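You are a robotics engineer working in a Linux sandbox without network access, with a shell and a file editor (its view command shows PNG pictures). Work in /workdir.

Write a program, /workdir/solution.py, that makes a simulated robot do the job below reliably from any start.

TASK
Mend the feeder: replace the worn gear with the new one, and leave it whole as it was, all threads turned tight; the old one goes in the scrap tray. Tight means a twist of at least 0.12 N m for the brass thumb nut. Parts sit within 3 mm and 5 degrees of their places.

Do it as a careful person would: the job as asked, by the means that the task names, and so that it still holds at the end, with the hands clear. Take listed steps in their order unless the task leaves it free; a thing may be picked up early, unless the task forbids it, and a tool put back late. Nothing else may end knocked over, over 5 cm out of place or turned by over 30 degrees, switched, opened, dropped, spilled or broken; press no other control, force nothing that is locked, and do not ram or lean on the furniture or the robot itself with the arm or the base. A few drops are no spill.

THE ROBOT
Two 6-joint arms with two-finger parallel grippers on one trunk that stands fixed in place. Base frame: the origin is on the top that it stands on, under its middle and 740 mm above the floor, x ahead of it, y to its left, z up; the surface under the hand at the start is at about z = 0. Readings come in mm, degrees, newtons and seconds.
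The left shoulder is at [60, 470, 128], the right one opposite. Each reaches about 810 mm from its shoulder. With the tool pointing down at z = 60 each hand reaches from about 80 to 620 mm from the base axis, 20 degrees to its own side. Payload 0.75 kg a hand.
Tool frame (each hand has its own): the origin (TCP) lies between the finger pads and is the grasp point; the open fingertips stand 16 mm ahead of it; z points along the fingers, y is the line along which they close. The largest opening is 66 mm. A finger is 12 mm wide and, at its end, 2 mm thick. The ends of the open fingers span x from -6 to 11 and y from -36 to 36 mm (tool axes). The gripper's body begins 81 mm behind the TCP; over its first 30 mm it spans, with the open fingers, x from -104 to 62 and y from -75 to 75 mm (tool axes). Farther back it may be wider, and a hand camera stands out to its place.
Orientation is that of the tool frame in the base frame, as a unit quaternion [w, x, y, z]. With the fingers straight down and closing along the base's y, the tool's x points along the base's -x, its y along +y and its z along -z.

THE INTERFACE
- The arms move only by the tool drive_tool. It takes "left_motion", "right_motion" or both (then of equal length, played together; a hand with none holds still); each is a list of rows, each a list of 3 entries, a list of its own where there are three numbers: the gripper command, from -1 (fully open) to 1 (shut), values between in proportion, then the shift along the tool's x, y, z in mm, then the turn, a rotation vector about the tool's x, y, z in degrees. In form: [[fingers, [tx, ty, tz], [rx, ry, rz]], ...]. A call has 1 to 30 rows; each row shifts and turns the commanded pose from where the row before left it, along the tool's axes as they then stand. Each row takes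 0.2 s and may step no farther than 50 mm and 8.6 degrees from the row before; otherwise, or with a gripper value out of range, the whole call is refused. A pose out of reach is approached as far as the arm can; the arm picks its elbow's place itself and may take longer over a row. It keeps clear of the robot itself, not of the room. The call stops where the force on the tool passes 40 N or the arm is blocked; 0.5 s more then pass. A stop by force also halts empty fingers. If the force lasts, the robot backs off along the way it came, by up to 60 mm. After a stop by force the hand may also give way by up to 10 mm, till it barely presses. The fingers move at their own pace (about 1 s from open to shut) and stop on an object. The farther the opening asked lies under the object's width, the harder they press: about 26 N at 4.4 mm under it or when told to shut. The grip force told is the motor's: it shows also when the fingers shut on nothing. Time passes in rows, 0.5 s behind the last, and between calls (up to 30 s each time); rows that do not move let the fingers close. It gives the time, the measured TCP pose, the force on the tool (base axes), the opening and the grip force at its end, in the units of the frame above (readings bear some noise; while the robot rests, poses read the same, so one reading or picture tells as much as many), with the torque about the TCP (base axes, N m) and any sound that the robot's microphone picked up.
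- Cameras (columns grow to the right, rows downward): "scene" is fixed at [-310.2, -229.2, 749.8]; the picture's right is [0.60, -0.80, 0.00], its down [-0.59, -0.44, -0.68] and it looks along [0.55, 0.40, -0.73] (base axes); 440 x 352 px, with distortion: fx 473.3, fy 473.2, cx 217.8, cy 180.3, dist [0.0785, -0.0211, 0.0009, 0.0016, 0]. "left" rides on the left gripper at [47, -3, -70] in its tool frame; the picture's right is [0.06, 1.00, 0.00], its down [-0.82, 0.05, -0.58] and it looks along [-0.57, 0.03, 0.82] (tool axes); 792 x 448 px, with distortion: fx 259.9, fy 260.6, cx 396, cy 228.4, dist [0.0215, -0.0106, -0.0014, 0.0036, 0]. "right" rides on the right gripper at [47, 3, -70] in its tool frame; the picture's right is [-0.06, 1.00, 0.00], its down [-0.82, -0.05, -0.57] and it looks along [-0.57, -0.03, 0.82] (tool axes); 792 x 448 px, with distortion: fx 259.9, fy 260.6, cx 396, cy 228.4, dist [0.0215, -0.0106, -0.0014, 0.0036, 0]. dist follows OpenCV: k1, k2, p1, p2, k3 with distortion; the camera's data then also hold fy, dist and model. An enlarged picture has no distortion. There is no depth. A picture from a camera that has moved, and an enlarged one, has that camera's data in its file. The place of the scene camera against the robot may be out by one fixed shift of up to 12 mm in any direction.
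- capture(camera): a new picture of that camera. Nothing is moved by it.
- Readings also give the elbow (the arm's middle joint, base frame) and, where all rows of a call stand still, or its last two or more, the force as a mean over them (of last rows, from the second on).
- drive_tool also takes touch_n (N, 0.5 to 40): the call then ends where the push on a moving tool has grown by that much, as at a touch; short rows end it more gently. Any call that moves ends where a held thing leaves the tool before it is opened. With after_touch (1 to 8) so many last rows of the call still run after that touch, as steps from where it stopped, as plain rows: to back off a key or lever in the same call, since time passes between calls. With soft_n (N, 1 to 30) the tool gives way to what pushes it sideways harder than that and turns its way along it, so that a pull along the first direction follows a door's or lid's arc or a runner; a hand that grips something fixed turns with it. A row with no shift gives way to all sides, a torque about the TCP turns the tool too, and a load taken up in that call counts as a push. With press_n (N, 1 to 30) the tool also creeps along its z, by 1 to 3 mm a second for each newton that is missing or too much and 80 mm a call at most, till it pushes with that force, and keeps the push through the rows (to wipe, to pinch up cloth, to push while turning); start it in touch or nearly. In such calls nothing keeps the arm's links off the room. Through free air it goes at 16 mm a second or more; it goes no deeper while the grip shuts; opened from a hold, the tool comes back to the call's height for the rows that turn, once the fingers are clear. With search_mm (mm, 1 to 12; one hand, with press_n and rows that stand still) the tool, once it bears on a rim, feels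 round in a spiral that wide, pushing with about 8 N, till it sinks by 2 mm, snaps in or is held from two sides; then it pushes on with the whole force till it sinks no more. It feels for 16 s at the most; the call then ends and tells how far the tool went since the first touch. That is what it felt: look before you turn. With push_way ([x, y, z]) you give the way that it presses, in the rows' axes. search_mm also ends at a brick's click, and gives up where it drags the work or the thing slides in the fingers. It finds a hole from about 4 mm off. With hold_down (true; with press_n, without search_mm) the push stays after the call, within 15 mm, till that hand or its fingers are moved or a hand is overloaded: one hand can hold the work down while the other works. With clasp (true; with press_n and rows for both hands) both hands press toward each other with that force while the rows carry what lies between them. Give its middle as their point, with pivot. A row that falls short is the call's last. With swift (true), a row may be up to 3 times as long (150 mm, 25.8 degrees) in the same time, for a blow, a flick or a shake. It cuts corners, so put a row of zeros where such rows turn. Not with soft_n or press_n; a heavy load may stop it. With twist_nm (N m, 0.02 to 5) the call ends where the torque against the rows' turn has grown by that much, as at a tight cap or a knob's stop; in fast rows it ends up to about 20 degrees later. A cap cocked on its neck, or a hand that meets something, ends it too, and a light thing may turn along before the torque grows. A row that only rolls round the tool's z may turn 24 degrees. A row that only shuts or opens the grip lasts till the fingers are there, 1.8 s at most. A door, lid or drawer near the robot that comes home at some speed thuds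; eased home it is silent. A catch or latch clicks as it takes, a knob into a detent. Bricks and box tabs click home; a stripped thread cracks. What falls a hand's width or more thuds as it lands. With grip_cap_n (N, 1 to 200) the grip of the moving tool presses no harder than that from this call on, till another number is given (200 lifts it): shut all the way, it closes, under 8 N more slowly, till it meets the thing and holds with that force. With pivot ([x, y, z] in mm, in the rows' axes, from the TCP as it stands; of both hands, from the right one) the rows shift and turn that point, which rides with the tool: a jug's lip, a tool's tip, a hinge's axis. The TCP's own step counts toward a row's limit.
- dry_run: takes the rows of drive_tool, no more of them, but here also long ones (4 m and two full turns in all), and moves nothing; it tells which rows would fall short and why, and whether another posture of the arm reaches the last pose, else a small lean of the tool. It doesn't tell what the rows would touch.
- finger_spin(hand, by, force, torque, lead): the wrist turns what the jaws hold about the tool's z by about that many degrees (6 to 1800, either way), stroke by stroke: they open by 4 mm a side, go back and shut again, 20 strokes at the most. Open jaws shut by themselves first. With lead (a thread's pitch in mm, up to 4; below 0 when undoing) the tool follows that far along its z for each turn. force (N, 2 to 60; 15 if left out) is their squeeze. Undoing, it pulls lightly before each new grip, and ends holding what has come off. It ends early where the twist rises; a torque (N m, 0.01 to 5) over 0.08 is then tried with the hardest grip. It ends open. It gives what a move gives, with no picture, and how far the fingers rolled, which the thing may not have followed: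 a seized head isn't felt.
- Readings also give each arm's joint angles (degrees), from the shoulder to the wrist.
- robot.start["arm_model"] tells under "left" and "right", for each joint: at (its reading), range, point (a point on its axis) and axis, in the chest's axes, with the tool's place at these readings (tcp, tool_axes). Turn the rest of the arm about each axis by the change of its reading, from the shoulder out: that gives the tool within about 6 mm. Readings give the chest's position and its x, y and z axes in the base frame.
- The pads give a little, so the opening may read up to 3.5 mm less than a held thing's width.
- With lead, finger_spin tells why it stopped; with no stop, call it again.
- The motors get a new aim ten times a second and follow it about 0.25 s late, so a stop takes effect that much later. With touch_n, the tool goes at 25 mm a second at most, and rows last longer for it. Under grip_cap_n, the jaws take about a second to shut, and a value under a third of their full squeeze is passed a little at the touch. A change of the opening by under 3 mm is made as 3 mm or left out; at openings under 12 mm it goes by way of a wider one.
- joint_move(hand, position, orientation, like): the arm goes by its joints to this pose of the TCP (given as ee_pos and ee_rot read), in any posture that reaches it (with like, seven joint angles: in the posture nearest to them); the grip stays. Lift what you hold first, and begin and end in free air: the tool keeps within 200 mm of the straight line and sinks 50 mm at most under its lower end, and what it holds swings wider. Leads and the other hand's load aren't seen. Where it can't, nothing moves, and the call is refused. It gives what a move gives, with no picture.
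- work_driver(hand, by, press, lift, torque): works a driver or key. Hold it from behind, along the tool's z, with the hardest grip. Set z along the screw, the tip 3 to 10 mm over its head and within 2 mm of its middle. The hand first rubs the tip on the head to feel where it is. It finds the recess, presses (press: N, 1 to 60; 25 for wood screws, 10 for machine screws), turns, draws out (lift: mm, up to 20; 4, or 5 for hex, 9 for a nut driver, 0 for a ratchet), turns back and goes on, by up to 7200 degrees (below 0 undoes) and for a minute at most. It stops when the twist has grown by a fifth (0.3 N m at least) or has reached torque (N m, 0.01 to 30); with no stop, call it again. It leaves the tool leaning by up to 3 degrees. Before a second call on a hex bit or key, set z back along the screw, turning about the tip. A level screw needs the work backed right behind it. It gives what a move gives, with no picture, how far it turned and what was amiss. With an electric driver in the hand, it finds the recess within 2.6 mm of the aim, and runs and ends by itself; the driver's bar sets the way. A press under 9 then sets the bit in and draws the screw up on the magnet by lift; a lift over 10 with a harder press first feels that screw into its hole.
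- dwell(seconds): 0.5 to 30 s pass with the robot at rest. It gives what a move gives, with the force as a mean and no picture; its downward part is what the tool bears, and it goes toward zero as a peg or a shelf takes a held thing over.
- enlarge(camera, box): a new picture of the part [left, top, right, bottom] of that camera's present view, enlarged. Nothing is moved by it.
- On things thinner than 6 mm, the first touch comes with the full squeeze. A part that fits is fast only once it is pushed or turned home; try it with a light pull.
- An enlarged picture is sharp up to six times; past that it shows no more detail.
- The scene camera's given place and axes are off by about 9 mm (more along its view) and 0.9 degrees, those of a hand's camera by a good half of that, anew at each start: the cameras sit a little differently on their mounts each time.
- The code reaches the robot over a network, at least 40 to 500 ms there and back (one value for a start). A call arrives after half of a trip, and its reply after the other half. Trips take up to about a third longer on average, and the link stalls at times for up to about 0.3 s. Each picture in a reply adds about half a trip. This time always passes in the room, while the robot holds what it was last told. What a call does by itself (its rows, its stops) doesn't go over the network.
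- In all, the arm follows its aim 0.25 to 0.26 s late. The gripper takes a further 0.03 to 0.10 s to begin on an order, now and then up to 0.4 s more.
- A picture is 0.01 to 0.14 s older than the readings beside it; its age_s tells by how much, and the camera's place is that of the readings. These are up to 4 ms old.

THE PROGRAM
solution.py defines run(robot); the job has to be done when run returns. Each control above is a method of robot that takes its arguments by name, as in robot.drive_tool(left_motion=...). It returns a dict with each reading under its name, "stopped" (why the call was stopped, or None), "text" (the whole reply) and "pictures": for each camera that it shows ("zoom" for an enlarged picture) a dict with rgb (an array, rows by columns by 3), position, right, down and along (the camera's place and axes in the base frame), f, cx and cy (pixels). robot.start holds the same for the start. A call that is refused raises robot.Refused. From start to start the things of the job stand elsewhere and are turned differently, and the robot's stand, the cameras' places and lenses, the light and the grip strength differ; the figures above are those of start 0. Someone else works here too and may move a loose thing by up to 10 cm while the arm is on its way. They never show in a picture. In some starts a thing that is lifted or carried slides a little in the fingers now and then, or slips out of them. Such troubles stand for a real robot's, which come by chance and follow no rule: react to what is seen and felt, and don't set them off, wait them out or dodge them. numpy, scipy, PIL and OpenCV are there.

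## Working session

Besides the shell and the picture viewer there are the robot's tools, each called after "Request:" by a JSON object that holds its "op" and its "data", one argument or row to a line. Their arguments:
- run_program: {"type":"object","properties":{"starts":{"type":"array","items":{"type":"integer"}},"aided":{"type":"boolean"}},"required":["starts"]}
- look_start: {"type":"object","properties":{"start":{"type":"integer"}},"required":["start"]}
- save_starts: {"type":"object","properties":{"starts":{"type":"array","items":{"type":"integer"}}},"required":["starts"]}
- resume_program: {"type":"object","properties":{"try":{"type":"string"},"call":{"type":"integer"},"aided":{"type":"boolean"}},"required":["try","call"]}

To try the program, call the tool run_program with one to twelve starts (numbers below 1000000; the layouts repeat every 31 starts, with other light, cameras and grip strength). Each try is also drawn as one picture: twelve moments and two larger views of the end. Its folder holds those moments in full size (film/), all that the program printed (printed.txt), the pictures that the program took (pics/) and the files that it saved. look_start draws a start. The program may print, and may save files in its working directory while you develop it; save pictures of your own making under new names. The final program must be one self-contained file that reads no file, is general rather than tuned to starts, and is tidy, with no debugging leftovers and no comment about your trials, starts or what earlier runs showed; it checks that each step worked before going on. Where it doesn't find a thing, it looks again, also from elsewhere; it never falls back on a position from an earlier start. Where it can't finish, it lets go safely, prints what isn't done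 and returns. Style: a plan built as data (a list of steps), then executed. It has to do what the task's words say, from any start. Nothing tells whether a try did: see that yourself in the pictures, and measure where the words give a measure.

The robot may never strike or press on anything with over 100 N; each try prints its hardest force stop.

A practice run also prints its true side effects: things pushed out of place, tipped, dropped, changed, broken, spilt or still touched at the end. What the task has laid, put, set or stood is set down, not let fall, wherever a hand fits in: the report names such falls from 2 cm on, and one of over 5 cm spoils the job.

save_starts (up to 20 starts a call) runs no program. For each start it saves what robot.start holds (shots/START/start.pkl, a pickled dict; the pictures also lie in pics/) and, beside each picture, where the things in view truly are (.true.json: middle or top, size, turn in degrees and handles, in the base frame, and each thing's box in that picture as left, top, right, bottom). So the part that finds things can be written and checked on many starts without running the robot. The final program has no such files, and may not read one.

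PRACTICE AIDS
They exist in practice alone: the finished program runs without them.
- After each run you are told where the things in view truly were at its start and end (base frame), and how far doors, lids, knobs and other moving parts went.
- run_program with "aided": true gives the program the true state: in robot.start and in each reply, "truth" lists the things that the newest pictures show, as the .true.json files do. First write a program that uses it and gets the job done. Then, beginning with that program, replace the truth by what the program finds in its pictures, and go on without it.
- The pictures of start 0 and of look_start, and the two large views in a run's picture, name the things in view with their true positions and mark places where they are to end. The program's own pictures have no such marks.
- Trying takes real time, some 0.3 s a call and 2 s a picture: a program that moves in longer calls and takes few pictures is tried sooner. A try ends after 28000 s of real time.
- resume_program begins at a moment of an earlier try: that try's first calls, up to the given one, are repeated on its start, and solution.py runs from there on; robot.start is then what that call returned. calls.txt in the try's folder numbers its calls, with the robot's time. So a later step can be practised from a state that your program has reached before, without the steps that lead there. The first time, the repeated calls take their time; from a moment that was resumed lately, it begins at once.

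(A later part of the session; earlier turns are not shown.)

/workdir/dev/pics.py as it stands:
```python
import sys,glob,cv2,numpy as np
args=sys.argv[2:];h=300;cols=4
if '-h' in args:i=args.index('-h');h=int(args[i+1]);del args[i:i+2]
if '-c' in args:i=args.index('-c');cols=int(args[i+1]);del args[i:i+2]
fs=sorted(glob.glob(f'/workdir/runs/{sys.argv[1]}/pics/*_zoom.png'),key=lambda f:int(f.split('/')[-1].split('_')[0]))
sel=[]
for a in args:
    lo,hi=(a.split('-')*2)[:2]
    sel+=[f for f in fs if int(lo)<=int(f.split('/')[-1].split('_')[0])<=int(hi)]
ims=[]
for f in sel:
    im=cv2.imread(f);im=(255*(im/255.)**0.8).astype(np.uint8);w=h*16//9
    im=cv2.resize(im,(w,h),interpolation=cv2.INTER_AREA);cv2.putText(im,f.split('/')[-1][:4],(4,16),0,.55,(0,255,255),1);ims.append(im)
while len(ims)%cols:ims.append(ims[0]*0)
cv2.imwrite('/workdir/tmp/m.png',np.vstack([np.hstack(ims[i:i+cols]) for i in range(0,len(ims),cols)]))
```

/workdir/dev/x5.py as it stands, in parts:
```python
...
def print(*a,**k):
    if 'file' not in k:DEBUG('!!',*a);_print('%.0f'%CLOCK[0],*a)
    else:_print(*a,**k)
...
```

View /workdir/tmp/m.png

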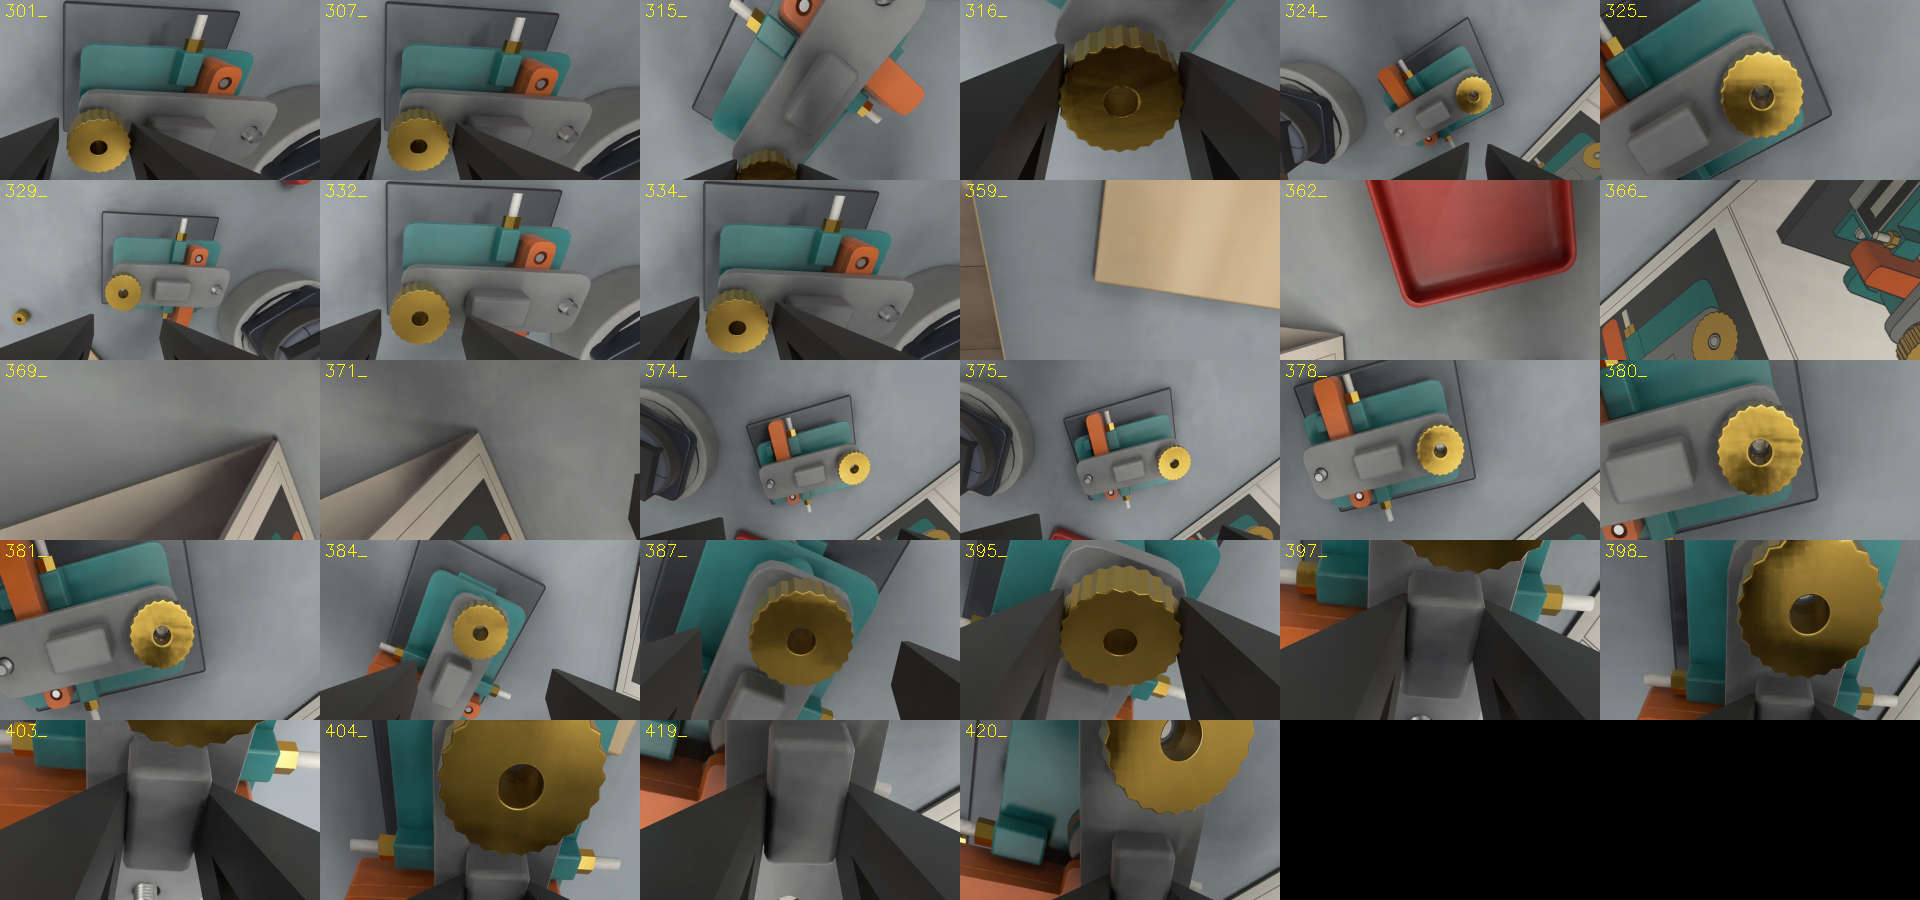

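```bash
cd /workdir; cat > solution.py <<'E'
def run(robot):
    def show(r):
        print([l for l in r['text'].split('\n') if l.strip() and not l.startswith(('right','chest','left_elbow'))][:12])
        t=robot.capture(camera='left')['truth']
        print('   ',[(x['name'][-6:],x['centre'],x['yaw'],x['tilt']) for x in t if 'centre' in x and x['centre'][2]>40 and 'leaf' not in x['name']])
    show(robot.start)
    for k in range(4):
        show(robot.drive_tool(left_motion=[[1,[0,0,-4],[0,0,0]]]*2))
E
```

```text
(no output)
```

Request:
{"op": "resume_program", "data": {
  "try": "065_start124",
  "call": 276,
  "aided": true
}}

```text
start 124: the program ran to its end; ended at 399 s after 9 calls; force stops 0; side effects: none; picture: runs/066_start124/film.png
truly, at the start (base frame, mm): filament feeder middle [137.0, 63.0, 46.0], turned -133.0 degrees; new gear middle [195.0, 219.0, 7.0], turned -144.0 degrees; idler lever middle [120.0, 58.0, 68.0], turned -133.0 degrees; feeder cover middle [137.0, 63.0, 89.0], turned -133.0 degrees; brass thumb nut middle [161.0, 88.0, 93.0], turned -133.0 degrees; brass thumb nut middle [113.0, 37.0, 93.0], turned -133.0 degrees; scrap tray top [149.0, -116.0, 4.0], turned -88.0 degrees; feeder leaflet middle [392.0, 122.0, 133.0], turned -108.0 degrees; scrap tray middle [149.0, -116.0, 11.0], turned -88.0 degrees; spares board middle [77.0, 272.0, 8.0], turned -100.0 degrees
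truly, at the end (base frame, mm): filament feeder middle [134.0, 64.0, 46.0], turned -135.0 degrees; idler lever middle [117.0, 59.0, 68.0], turned -135.0 degrees; feeder cover middle [134.0, 64.0, 89.0], turned -135.0 degrees; brass thumb nut middle [159.0, 88.0, 98.0], turned 157.0 degrees; scrap tray top [149.0, -116.0, 4.0], turned -88.0 degrees; feeder leaflet middle [392.0, 122.0, 133.0], turned -108.0 degrees; spares board middle [77.0, 272.0, 8.0], turned -100.0 degrees; scrap tray middle [149.0, -116.0, 11.0], turned -88.0 degrees
.5]', "left joints allow a turn about the tool's z of: [320.0, -20.0]"]
    [('feeder', [134.0, 64.0, 46.0], -135.0, 0), (' lever', [117.0, 59.0, 68.0], -135.0, 0), (' cover', [134.0, 64.0, 89.0], -135.0, 0), ('mb nut', [159.0, 88.0, 104.0], 153.0, 1)]
['clock: 395.7', 'left_ee_pos: [156.6, 82.6, 122.8]', 'left_ee_rot: [0.007, -0.589, 0.808, -0.017]', 'left_force: [-0.2, -2.1, -6.4]', 'left_wrist_torque: [-0.29, -0.16, -0.04]', 'left_grip_width: 23.4', 'left_grip_force: 32.9', 'left_joint angles: [76.8, 9.4, 0.0, 98.3, -1.7, 70.6, 149.5]', "left joints allow a turn about the tool's z of: [320.0, -20.0]"]
    [('feeder', [134.0, 64.0, 46.0], -135.0, 0), (' lever', [117.0, 59.0, 68.0], -135.0, 0), (' cover', [134.0, 64.0, 89.0], -135.0, 0), ('mb nut', [158.0, 90.0, 109.0], 153.0, 1)]
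['clock: 396.9', 'left_ee_pos: [156.6, 82.6, 132.2]', 'left_ee_rot: [0.007, -0.589, 0.808, -0.019]', 'left_force: [0.0, -1.7, -5.7]', 'left_wrist_torque: [-0.28, -0.11, 0.0]', 'left_grip_width: 20.5', 'left_grip_force: 0.0', 'left_joint angles: [76.8, 8.9, 0.0, 97.3, -1.6, 72.2, 149.4]', "left joints allow a turn about the tool's z of: [320.0, -20.0]"]
    [('feeder', [134.0, 64.0, 46.0], -135.0, 0), (' lever', [117.0, 59.0, 68.0], -135.0, 0), (' cover', [134.0, 64.0, 89.0], -135.0, 0), ('mb nut', [159.0, 88.0, 98.0], 157.0, 0)]
['clock: 397.9', 'left_ee_pos: [156.4, 82.6, 132.5]', 'left_ee_rot: [0.007, -0.589, 0.808, -0.019]', 'left_force: [0.2, -2.4, 1.3]', 'left_wrist_torque: [0.3, 0.03, 0.01]', 'left_grip_width: 0.0', 'left_grip_force: 23.3', 'left_joint angles: [76.8, 8.9, 0.0, 97.2, -1.6, 72.3, 149.4]', "left joints allow a turn about the tool's z of: [320.0, -20.0]", 'stopped in row 1 (left hand): the held thing left the tool; the commanded pose is now the measured one']
    [('feeder', [134.0, 64.0, 46.0], -135.0, 0), (' lever', [117.0, 59.0, 68.0], -135.0, 0), (' cover', [134.0, 64.0, 89.0], -135.0, 0), ('mb nut', [159.0, 88.0, 98.0], 157.0, 0)]
['clock: 399.0', 'left_ee_pos: [156.0, 85.1, 133.7]', 'left_ee_rot: [0.009, -0.589, 0.808, -0.013]', 'left_force: [0.2, -0.3, -5.2]', 'left_wrist_torque: [-0.3, -0.11, 0.0]', 'left_grip_width: 0.0', 'left_grip_force: 23.1', 'left_joint angles: [76.8, 8.8, 0.0, 97.0, -1.6, 73.2, 149.4]', "left joints allow a turn about the tool's z of: [320.0, -20.0]"]
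    [('feeder', [134.0, 64.0, 46.0], -135.0, 0), (' lever', [117.0, 59.0, 68.0], -135.0, 0), (' cover', [134.0, 64.0, 89.0], -135.0, 0), ('mb nut', [159.0, 88.0, 98.0], 157.0, 0)]
```

```bash
cd /workdir; python3 dev/pics.py 065_start121 380-560 -c 7 -h 150; sed -n '400,474p' runs/065_start121/calls.txt | awk '{printf "%s:%s:%s ", $1,$2,substr($4,1,2)}'
```

```text
400:558.7:en 401:559.8:dr 402:560.8:dr 403:562.3:dr 404:562.4:en 405:562.7:en 406:564.4:dr 407:568.5:dr 408:572.5:dr 409:572.5:en 410:574.3:dr 411:575.3:dr 412:575.3:en 413:576.3:dr 414:578.7:dr 415:579.5:dr 416:582.7:dr 417:584.3:dr 418:584.4:en 419:586.8:dr 420:586.9:en 421:589.5:dr 422:589.6:en 423:592.9:dr 424:595.7:dr 425:597.3:dr 426:597.4:en 427:599.9:dr 428:599.9:en 429:602.6:dr 430:602.6:en 431:606.5:dr 432:610.9:dr 433:611.0:en 434:621.4:dr 435:621.5:en 436:627.3:dr 437:627.3:en 438:638.2:dr 439:638.2:en 440:638.5:en 441:642.9:dr 442:647.5:dr 443:648.2:dr 444:650.6:dr 445:651.4:dr 446:653.5:dr 447:655.8:dr 448:656.6:dr 449:658.9:dr 450:659.7:dr 451:661.9:dr 452:664.0:dr 453:664.1:en 454:665.5:dr 455:666.3:dr 456:668.7:dr 457:669.6:dr 458:671.5:dr 459:674.5:dr 460:674.6:en 461:675.7:dr 462:676.4:dr 463:678.8:dr 464:679.6:dr 465:681.8:dr 466:685.4:dr 467:685.5:en 468:687.1:dr 469:687.9:dr 470:690.3:dr 471:697.4:dr 472:701.4:dr 473:702.1:dr 474:703.7:dr 
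```

View /workdir/tmp/m.png

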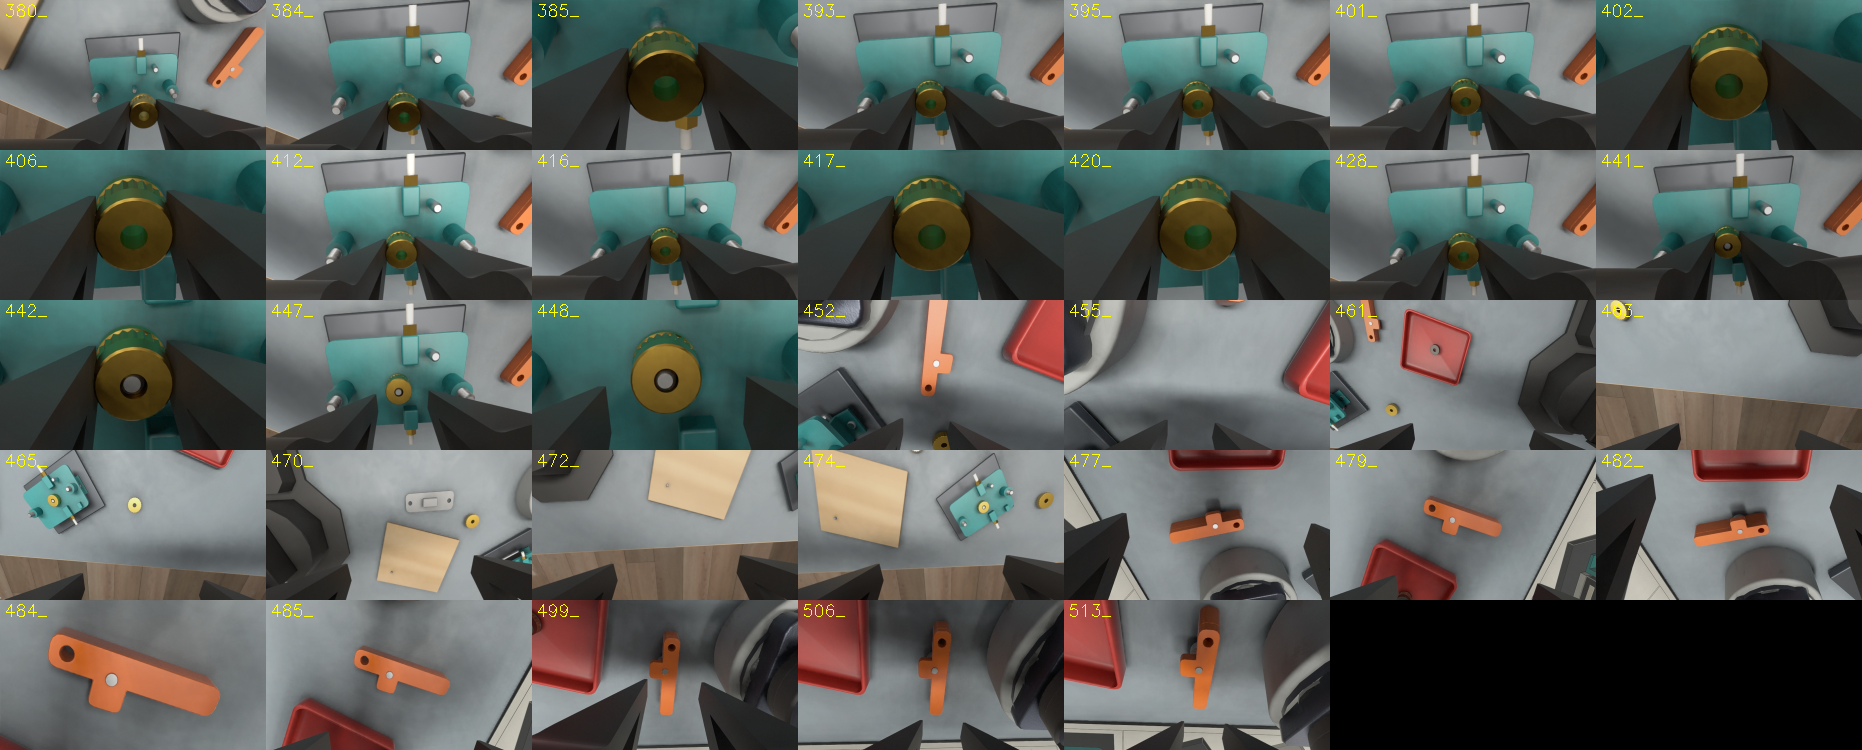

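```bash
cd /workdir; cp tmp/final_065.py solution.py; wc -l src/*.py solution.py; cat src/g_job.py
```

```text
    87 src/a_geom.py
   139 src/b_shape.py
    84 src/b_things.py
   198 src/c_view.py
   282 src/d_arm.py
   334 src/e_see.py
   497 src/f_bench.py
   537 src/g_job.py
  2132 solution.py
  4290 total


# ---------------------------------------------------------------- the steps of the job

THREAD = 5.5                        # turns, and mm, from a nut's seat to the end of its thread
NUT_OPENING = 29.5
TIGHT = 0.12 + 0.08                 # N m as read: the twist asked for and the wrist's own friction
FIRM = 0.26                         # N m as read: where the tightening stops
ASKEW = 15.0                        # degrees by which the feeder may stay turned
ASIDES = [(0, 0)] * 3 + [(0.8, 0), (-0.8, 0), (0, 0), (0, 0.7), (0, -0.7), (1.5, 0), (-1.5, 0)]


class Job(Bench):

    def calibrate(self):
        """Learn where each camera sits on its hand and how much the joints stick."""
        for arm in self.arms:
            self.unfold(arm)
        for arm in self.arms:
            for yaw in (0, -60, 60, 120):
                self.travel(arm, shift(150, 170 * arm.sign, OVERVIEW) @ turn(z=yaw * arm.sign) @ DOWN)
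                if calibrate_camera(arm):
                    break
            else:
                raise Trouble(f"the {arm.side} camera does not show the fingers")
            arm.measure_friction()

    def survey(self):
        """Find the feeder, the tray, the new gear and the bare parts of the table."""
        if not self.found:
            self.find(self.feeder)
        for arm in self.arms:
            if self.watch(arm, self.feeder.centre[:3, 3], 130):
                self.look_at_feeder(arm, 50)
        self.redraw_chart()
        self.find(self.tray, fresh=False)
        self.find(self.things["new gear"], fresh=False)

    # ---- taking up and setting down

    def close_in(self, arm, goal, limit=8.0, **tolerances):
        if norm(arm.settle(goal, **tolerances)[:3]) > limit:
            raise Trouble(f"something is in the {arm.side} hand's way")

    def approach(self, arm, target, goal):
        """Come to 20 mm short of goal(), measuring the target's place on the way."""
        self.travel(arm, arm.short_of(goal(), 60))
        self.look_at(arm, target, 25)
        arm.move(arm.short_of(goal(), 24), speed=8)
        self.close_in(arm, arm.short_of(goal(), 20), across=1.5, along=4, tries=3)
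        self.look_at(arm, target, 0 if target is self.feeder else 6)

    def best_grip(self, arm, thing):
        """The least awkward way for an arm to take a thing, as (cost, grip, opening, release)."""
        pose, seated = thing.pose, thing.on is self.feeder
        options = []
        for grip in thing.grips(pose) if thing.rest_in(pose).angle == 0 else ():
            later = self.cost(arm, self.feeder.pose @ thing.seat @ grip) if thing.period else 0
            options.append((min(later, 300), grip, thing.pinch + (12 if seated else 16), None))
        for grip, width, release in () if seated else thing.makeshifts(pose):
            tipped = release @ inv(grip)
            askew = min(lean(tipped) + 0.5 * thing.falls_to(tipped).angle, 195) + 0.3 * lean(pose @ grip @ DOWN)
            options.append((100 + askew + 400 * (arm is thing.cramped), grip, width + 11, release))
        best = np.inf, None, None, None
        for cost, grip, opening, release in sorted(options, key=lambda option: option[0]):
            tool = pose @ grip
            if cost < best[0]:
                cost += self.cost(arm, tool) + 50 * sum(
                    abs(tool[:3, 1] @ failed[:3, 1]) > 0.77 and lean(inv(tool) @ failed) < 10
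                    for failed in thing.failed_grips if apart(tool, failed) < 20)
            if cost < best[0] and not seated:
                cost += 25 * max(0, 7 - self.finger_room(thing, tool, opening)) + 25 * max(0, 4 - self.clearance(tool))
            if cost < best[0]:
                best = cost, grip, opening, release
        return best

    def best_arm(self, thing, handicaps):
        costs = {arm: self.best_grip(arm, thing)[0] + min(handicaps[arm], 1000) for arm in self.arms}
        arm = min(costs, key=lambda arm: costs[arm] + 0.2 * norm(thing.pose[:2, 3] - arm.shoulder[:2]))
        if not np.isfinite(costs[arm]):
            raise Trouble(f"no arm reaches the {thing.name}")
        return arm

    def seize(self, arm, thing):
        """Shut the fingers on a thing where it is. Gives the pose aimed at, the grip and the release."""
        seated = thing.on is self.feeder
        _, grip, opening, release = self.best_grip(arm, thing)
        goal = lambda: (thing.pose if seated else thing.trued(thing.pose)) @ grip
        DEBUG("  grip cost", _, "slant", lean(goal() @ DOWN), "rest", thing.rest_in(thing.pose).angle, "to", release is not None and lean(release @ inv(grip)), "room", self.finger_room(thing, goal(), opening))
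        thing.failed_grips.append(goal())
        arm.grip(opening)
        self.approach(arm, thing.on or thing, goal)
        self.close_in(arm, goal() @ shift(z=-17), 8 if release is None else 5.5, across=1.2, along=4, tries=4)
        arm.move(goal(), speed=4)
        miss = arm.settle(goal(), across=1.0, along=1.5)
        DEBUG("  take", thing.name, miss, arm.push)
        if norm(miss[:2]) > (2.5 if release is None else 4.5) or abs(miss[2]) > 4:
            raise Trouble(f"the fingers do not get round the {thing.name}")
        arm.grip(0)
        DEBUG("  opening", arm.opening)
        if arm.opening < EMPTY or release is None and abs(arm.opening - thing.pinch) > 2.5:
            raise Lost(thing, "is not between the fingers")
        if release is None and apart(arm.pose, goal()) > 7:
            raise Trouble(f"the fingers slide along the {thing.name} as they shut")
        return goal(), grip, release

    def take(self, arm, thing):
        """Grip a thing and lift it clear."""
        height = thing.peg + 8 if thing.on is self.feeder else 6
        if thing.on is None and apart(thing.centre, self.feeder.pose) < 75:
            height = max(height, FEEDER.corners[:, 2].max() - thing.spot[2])
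        self.note_held(arm, thing, *self.seize(arm, thing))
        arm.rise(height, speed=3)
        self.lift_off(arm)

    def note_held(self, arm, thing, goal, grip, release=None):
        """Reckon how a thing sits in fingers that were meant to shut at the goal."""
        if not thing.period and release is None:
            grip = thing.grip @ shift(*(grip[:3, :3].T @ (grip - thing.grip)[:3, 3]))
        x, _, z = (inv(arm.pose) @ goal)[:3, 3]
        thing.on, thing.local, arm.held = arm, shift(x, 0, z) @ inv(grip), thing
        thing.release, thing.farther, thing.failed_grips, thing.board = release, 0.0, [], np.zeros((0, 3))

    def lift_off(self, arm):
        arm.move(arm.short_of(arm.pose, 20 if arm.held.release is None else 50), speed=8)
        if arm.held.release is None and not self.look_in_hand(arm):
            raise Trouble(f"the {arm.held.name} does not sit well in the fingers")

    def let_go(self, arm, on, opening):
        """Open the fingers, draw them off and see where the thing stays."""
        thing = arm.held
        arm.ease()
        thing.put(on, thing.pose)
        arm.grip(opening)
        arm.move(arm.pose @ shift(z=-22), speed=5)
        if on:
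            self.look_at_feeder(arm)
        if thing.release is None:
            self.look_at(arm, thing, 5)
        elif not self.confirm(thing, thing.pose):
            raise Lost(thing)

    def set_down(self, arm, place):
        """Stand the held thing on what is at this place."""
        thing = arm.held
        goal = place @ thing.stance @ inv(thing.local)
        arm.move(shift(z=14) @ goal, speed=10)
        arm.settle(shift(z=8) @ goal, across=3, along=4, tries=2)
        if not arm.lower(arm.pose[2, 3] - goal[2, 3] + 15):
            raise Trouble(f"nothing bears the {thing.name}")
        DEBUG("  down", thing.name, thing.spot, lean(thing.pose))
        self.let_go(arm, None, arm.opening + 16)

    def park(self, arm, arms):
        """Stand the held thing on a bare part of the table, after a fresh look at it."""
        thing = arm.held
        for _ in range(4):
            place = self.free_place(thing, arms)
            if place is None and thing.release is not None:     # leave it, as it lies, for the other arm to tip back
                hands = [rest.pose @ inv(thing.local) for rest in thing.stable]
                thing.release, thing.cramped, arms = min(hands, key=lambda hand: lean(hand @ DOWN)), arm, self.arms
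                place = self.free_place(thing, arms)
            if place is None:
                break
            tool = place @ thing.stance @ inv(thing.local)
            self.travel(arm, arm.above(plumb(tool), 70))
            if thing.release is None:
                self.look_in_hand(arm)
            shot = Shot.of(arm, apply(place @ thing.stance, thing.shape.corners), 30)
            self.chart.note(shot, self.scenery(shot))
            DEBUG("  room", self.room_for(thing, place[None])[0], KEEP(shot, None, None))
            if self.room_for(thing, place[None])[0] > 0:
                if lean(tool @ DOWN) > 10:                          # the wrist may have to roll a long way round
                    self.travel(arm, arm.above(tool, 40))
                return self.set_down(arm, place)
        self.overlook()
        self.redraw_chart()
        raise Trouble(f"there is no free place for the {thing.name}")

    def hold(self, thing, target):
        """Get a thing upright into a hand that reaches the target with it, by way of the table if need be."""
        fitness = {arm: self.reach(arm, thing, target) for arm in self.arms}
        able = [arm for arm in self.arms if np.isfinite(fitness[arm])]
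        if not able:
            raise Trouble(f"no arm reaches the place for the {thing.name}")
        for _ in range(7):
            if thing.on is self.feeder and thing.shape is NUT:
                self.unscrew(thing)
            elif thing.on not in self.arms:
                self.take(self.best_arm(thing, fitness), thing)
            if thing.on in able and thing.release is None:
                return thing.on
            self.park(thing.on, self.arms if thing.release is None else [thing.on])
        raise Trouble(f"the {thing.name} cannot be got into the right hand")

    def reach(self, arm, thing, pose):
        return min(self.cost(arm, pose @ grip) for grip in thing.grips(pose))

    def set_aside(self, thing):
        if thing.on is not None or apart(thing.centre, self.feeder.pose) < 75:
            arm = self.hold(thing, self.feeder.pose @ thing.seat)
            self.park(arm, [arm])

    def scrap(self, thing):
        floor = lambda: level(self.tray.pose, 4)
        if not self.in_tray(thing):
            arm = self.hold(thing, floor())
            spin = min(range(0, 360, 30), key=lambda spin: self.cost(arm, floor() @ turn(z=spin) @ inv(thing.local)))
            self.travel(arm, arm.above(floor() @ turn(z=spin) @ inv(thing.local), 130))
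            self.look_at(arm, self.tray, 25)
            arm.move(shift(z=45) @ floor() @ turn(z=spin) @ inv(thing.local), speed=20)
            self.look_in_hand(arm)
            self.set_down(arm, floor() @ turn(z=spin))
            self.look_at(arm, self.tray, 5)
        if not self.in_tray(thing):
            raise Trouble(f"the {thing.name} is not in the tray")

    # ---- putting parts on their pegs

    def offset(self, thing, spin=0):
        """How far a part is from its seat."""
        return twist(inv(self.feeder.pose @ thing.seat @ turn(z=spin)) @ thing.pose)

    def over_seat(self, thing, spin, height):
        """The pose of the hand that holds a part so high over its seat."""
        return self.feeder.pose @ thing.seat @ turn(z=spin) @ shift(z=height) @ inv(thing.local)

    def touch_peg(self, arm, spin, aside):
        """Aim the held part's bore at its peg and lower it lightly. Gives its height over the seat."""
        thing = arm.held
        self.look_in_hand(arm)
        bore = thing.local[:3, 3]
        goal = lambda: self.over_seat(thing, spin, thing.peg + 3) @ shift(*aside)
        arm.move(shift(z=1.5) @ goal(), speed=4)
        for _ in range(3):
            arm.settle(goal(), bore, across=0.45, along=1.5, tilt=0.8, tries=6)
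            self.look_at_feeder(arm)
            miss = arm.gap(goal() @ shift(*bore), arm.pose @ shift(*bore))
            DEBUG("  aim", aside, miss)
            if norm(miss[:2]) < 0.6 and miss[2] > -2.5:
                break
        if not arm.lower(self.offset(thing)[2] - thing.peg + 4, force=4, step=1.5):
            arm.lower(max(12, thing.peg + 2), force=6)
        self.look_at_feeder(arm)
        self.look_in_hand(arm)
        DEBUG("  landed", self.offset(thing, spin), arm.push, TRUTH(arm))
        return self.offset(thing)[2]

    def rests_on_peg(self, arm):
        """The peg's height tells the held part's distance from the camera better than its size does."""
        thing = arm.held
        seen = inv(arm.eye) @ thing.pose
        slope = (arm.eye @ recede(seen, thing, 1) - thing.pose)[2, 3]
        farther = np.clip(thing.farther + (thing.peg - self.offset(thing)[2]) / slope, -4, 4)
        thing.put(arm, arm.eye @ recede(seen, thing, farther - thing.farther))
        thing.farther = farther
        DEBUG("  felt", farther, self.offset(thing))

    def fit(self, thing):
        """Slide a part down its peg and leave it on its seat."""
        if thing.on is not self.feeder or not self.sits_home(thing):
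            arm = self.hold(thing, self.feeder.pose @ thing.seat)
            spin = min(range(0, 360, thing.period or 180), key=lambda spin:
                       self.cost(arm, self.over_seat(thing, spin, 0)) + 0.2 * spin * bool(thing.period))
            self.approach(arm, self.feeder, lambda: self.over_seat(thing, spin, thing.peg))
            for aside in ASIDES:
                height = self.touch_peg(arm, spin, aside)
                if height < 3 and norm(self.offset(thing)[:2]) < 3:
                    break
                if height > thing.peg - 3.5:
                    self.rests_on_peg(arm)
                arm.ease()
                arm.rise(thing.peg + 4 - height, speed=3)
            else:
                raise Trouble(f"the {thing.name} does not go onto its peg")
            self.let_go(arm, self.feeder, thing.pinch + 12)
            if not self.sits_home(thing):
                raise Trouble(f"the {thing.name} does not sit in its place")
        thing.local = thing.seat

    def sits_home(self, thing):
        off = inv(thing.seat) @ thing.local
        DEBUG("  seated", twist(off))
        askew = abs(wrap(heading(off), thing.period)) if thing.period else 0
        return norm(off[:3, 3]) < (2.2 if thing.period else 3) and lean(off) < 4 and askew < 4

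    # ---- the nuts

    def sector(self, arm, nut):
        """The widest turn of the hand round a stud, as the headings at its anticlockwise and clockwise ends."""
        stud = (self.feeder.pose @ nut.seat)[:3, 3]
        natural = np.degrees(np.arctan2(*(stud - arm.shoulder)[1::-1]))
        best = run = []
        for yaw in natural + np.arange(-150, 151, 10):
            tool = shift(*stud) @ turn(z=yaw) @ nut.grip
            x, y, _ = apply(tool, HAND).T
            run = run + [yaw] if np.hypot(x, y).min() > min(40, norm(stud[:2]) - 82) else []
            best = max(best, run, key=len)
        return best[-1], best[0]

    def set_height(self, nut, height):
        nut.on, nut.local = self.feeder, nut.seat @ shift(z=np.clip(height, 0, THREAD))

    def gauge(self, arm, nut):
        """See where the feeder stands and how high a nut is on its stud."""
        reckoned = nut.local
        self.look_at(arm, nut, 5, self.look_at_feeder(arm))
        off, nut.local = self.offset(nut), reckoned
        DEBUG("  nut at", off, "reckoned", self.offset(nut)[2], TRUTH(arm))
        if norm(off[:2]) > 3:
            raise Lost(nut, "is not on its stud")
        if abs(off[2] - self.offset(nut)[2]) > 1.2:
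            self.set_height(nut, off[2])
        return off[2]

    def wrench_pose(self, nut, yaw):
        """The hand on a nut, with the fingertips high enough to pass the cover's knob."""
        return shift(*nut.pose[:3, 3]) @ shift(z=max(0, 2.5 - self.offset(nut)[2])) @ turn(z=yaw) @ nut.grip

    def reach_nut(self, arm, nut, yaw):
        """Bring the open fingers round a nut on its stud."""
        arm.grip(NUT_OPENING)
        self.approach(arm, self.feeder, lambda: self.wrench_pose(nut, yaw))
        self.close_in(arm, shift(z=15) @ self.wrench_pose(nut, yaw), across=1.2, along=4, tries=4)
        arm.move(self.wrench_pose(nut, yaw), speed=4)

    def grip_nut(self, arm, nut, yaw):
        self.gauge(arm, nut)
        if apart(arm.pose, self.wrench_pose(nut, yaw)) > 6:
            raise Trouble(f"the fingers have left the {nut.name}")
        arm.settle(self.wrench_pose(nut, yaw), across=0.7, along=1.5, tilt=0.9, tries=7)
        arm.grip(0)
        DEBUG("  grip", arm.gap(self.wrench_pose(nut, yaw), arm.pose), arm.opening)
        if abs(arm.opening - nut.pinch) > 2.5:
            raise Trouble(f"the fingers missed the {nut.name}")

    def turn_back(self, arm, wrist):
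        """Let go of a nut and roll the wrist back to this reading for the next stroke."""
        arm.grip(NUT_OPENING)
        for _ in range(4):
            if (inv(self.feeder.pose) @ arm.pose)[2, 3] - FINGERTIP < 94:
                arm.rise(2)
        arm.roll(arm.sign * (arm.joints[5] - wrist))

    def caught(self, arm):
        """Pull lightly at the held nut to learn whether the thread holds it."""
        nut, height, pushes = arm.held, arm.pose[2, 3], [0.0]
        for _ in range(16):
            arm.nod(-1.5)
            pushes.append(arm.push)
            DEBUG("    pull", arm.pose[2, 3] - height, arm.push)
            if arm.pose[2, 3] > height + 3.5 or np.mean(pushes[-2:]) < -9:
                break
        self.look_at_feeder(arm)
        self.look_in_hand(arm)
        DEBUG("  pulled", self.offset(nut), arm.push, TRUTH(arm))
        arm.ease()
        return self.offset(nut)[2] < nut.peg + 0.7

    def unscrew(self, nut):
        """Turn a nut off its stud and lift it clear."""
        if nut.on is not self.feeder:
            return
        arm = self.nearest_arm(nut.pose)
        last, first = self.sector(arm, nut)
        self.reach_nut(arm, nut, first)
        for _ in range(int((THREAD + 3) * 360 / (last - first))):
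            self.grip_nut(arm, nut, first)
            wrist = arm.joints[5]
            arm.roll(first - last)
            height = self.offset(nut)[2] + (last - first) / 360
            self.set_height(nut, height)
            if height > THREAD + 0.15:
                self.note_held(arm, nut, self.wrench_pose(nut, last), nut.grip)
                if not self.caught(arm):
                    arm.rise(8, speed=4)
                    return self.lift_off(arm)
                self.set_height(nut, THREAD)
            self.turn_back(arm, wrist)
        raise Trouble(f"the {nut.name} does not come off")

    def start_nut(self, nut):
        """Set a nut on its stud and turn it until the thread holds it."""
        arm = self.hold(nut, self.feeder.pose @ nut.seat)
        first, last = self.sector(arm, nut)
        spin = first - heading(self.feeder.pose)
        self.approach(arm, self.feeder, lambda: self.over_seat(nut, spin, nut.peg))
        for aside in ASIDES:
            self.touch_peg(arm, spin, aside)
            if norm(self.offset(nut)[:2]) > 1.3:
                self.rests_on_peg(arm)
                arm.ease()
                arm.rise(4, speed=3)
                continue
            wrist = arm.joints[5]
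            arm.roll(first - last, 12)
            if self.caught(arm):
                self.set_height(nut, THREAD - (first - last) / 360)
                return self.turn_back(arm, wrist)
            arm.rise(3, speed=3)
            arm.roll(last - first)
        raise Trouble(f"the {nut.name} does not catch its thread")

    def wrench(self, arm):
        """Turn on in small steps. Gives the greatest twist, as the mean of two readings in a row."""
        greatest = 0.0
        for _ in range(14):
            before = -arm.torque
            arm.roll(2)
            DEBUG("    tight", arm.joints[5], arm.torque)
            greatest = max(greatest, (before - arm.torque) / 2)
            if greatest > FIRM:
                break
        return greatest

    def screw_down(self, nut):
        """Run a nut down its stud and turn it tight."""
        if nut.on is not self.feeder:
            self.start_nut(nut)
        arm = min(self.arms, key=lambda arm: apart(arm.pose, nut.pose))
        if apart(arm.pose, nut.pose) > 5 or arm.pose[2, 3] > nut.pose[2, 3] + 30:
            arm = self.nearest_arm(nut.pose)
            self.reach_nut(arm, nut, self.sector(arm, nut)[0])
        first, last = self.sector(arm, nut)
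        sweep = first - last - 30
        for _ in range(int((THREAD + 3) * 360 / sweep)):
            self.grip_nut(arm, nut, first)
            height, wrist = self.offset(nut)[2], arm.joints[5]
            stopped = arm.roll(sweep, 24 if height > sweep / 360 + 0.6 else 8, twist_nm=0.08)
            tight = stopped and self.wrench(arm) > TIGHT
            self.set_height(nut, height - abs(arm.joints[5] - wrist) / 360)
            DEBUG("  stroke", abs(arm.joints[5] - wrist), arm.torque, arm.push, self.offset(nut)[2])
            if tight:
                arm.grip(NUT_OPENING)
                arm.rise(16, speed=5)
                if self.gauge(arm, nut) > 1.5:
                    raise Trouble(f"the {nut.name} sticks before it is down")
                return self.set_height(nut, 0)
            self.turn_back(arm, wrist)
        if self.gauge(arm, nut) > 1.5:
            self.unscrew(nut)
        raise Trouble(f"the {nut.name} does not get tight")

    def straighten(self, handle):
        """Turn the feeder back by a fast part if it has gone round with the nuts."""
        feeder = self.feeder
        angle = heading(inv(feeder.found_at) @ feeder.pose)
        if abs(angle) > ASKEW:
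            arm = self.best_arm(handle, dict.fromkeys(self.arms, 0))
            self.seize(arm, handle)
            arm.roll(angle, 4)
            feeder.local = feeder.pose @ turn(z=-angle)
            arm.grip(handle.pinch + 12)
            arm.rise(25, speed=5)
            self.look_at_feeder(arm, 20)
            if abs(heading(inv(feeder.found_at) @ feeder.pose)) > ASKEW:
                raise Trouble("the feeder stands askew")

    # ---- carrying out the plan

    def withdraw(self):
        for arm in self.arms:
            self.go_home(arm)

    def back_off(self, arm):
        """Get a hand out of whatever it is in. It keeps what it holds, but for a nut on its stud."""
        thing = arm.held
        if thing and thing.shape is NUT and self.found and norm(self.offset(thing)[:2]) < 2 and \
                self.offset(thing)[2] < thing.peg:
            self.set_height(thing, THREAD)
            arm.held = None
        if arm.held is None:
            arm.grip(min(WIDEST, arm.opening + 8) if arm.asked == 0 else arm.asked)
        if arm.pose[2, 3] < TRAVEL - 10:
            try:
                arm.move(arm.short_of(arm.pose, 35), speed=4)
            except Unreachable:                 # short rows fail while the command lies too near the robot's body
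                arm.move(arm.short_of(arm.pose, 44), speed=45)

    def carry_out(self, action, *names):
        """Do one step, looking for what gets lost and trying again. Gives the last trouble if it fails."""
        trouble, lost = None, []
        for self.retries in range(6):
            try:
                for arm in self.arms if trouble else ():
                    self.back_off(arm)
                while lost:
                    self.find(lost[-1])
                    lost.pop()
                return action(self, *(self.things[name] for name in names))
            except self.troubles as error:
                print(f"Trouble: {error}.")
                trouble = error
                if isinstance(error, Lost) and error.thing not in lost:
                    lost.append(error.thing)
        return trouble

    def give_up(self):
        """Set down what the hands hold and draw them clear, as far as that can be done."""
        for arm in self.arms:
            for action in (self.back_off, lambda arm: arm.held and self.park(arm, [arm]), self.go_home):
                try:
                    action(arm)
                except self.troubles as error:
                    print(f"Trouble: {error}.")


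PLAN = [
    (Job.calibrate,),
    (Job.survey,),
    (Job.unscrew, "first nut"),
    (Job.set_aside, "first nut"),
    (Job.unscrew, "second nut"),
    (Job.set_aside, "second nut"),
    (Job.set_aside, "cover"),
    (Job.set_aside, "lever"),
    (Job.scrap, "worn gear"),
    (Job.fit, "new gear"),
    (Job.fit, "lever"),
    (Job.fit, "cover"),
    (Job.start_nut, "first nut"),
    (Job.screw_down, "first nut"),
    (Job.start_nut, "second nut"),
    (Job.screw_down, "second nut"),
    (Job.straighten, "cover"),
    (Job.withdraw,),
]


def run(robot):
    job = Job(robot)
    for index, step in enumerate(PLAN):
        if job.carry_out(*step):
            job.give_up()
            print("Not done:", "; ".join(" ".join([action.__name__, *names]) for action, *names in PLAN[index:]))
            return
    print("The feeder is mended.")
```

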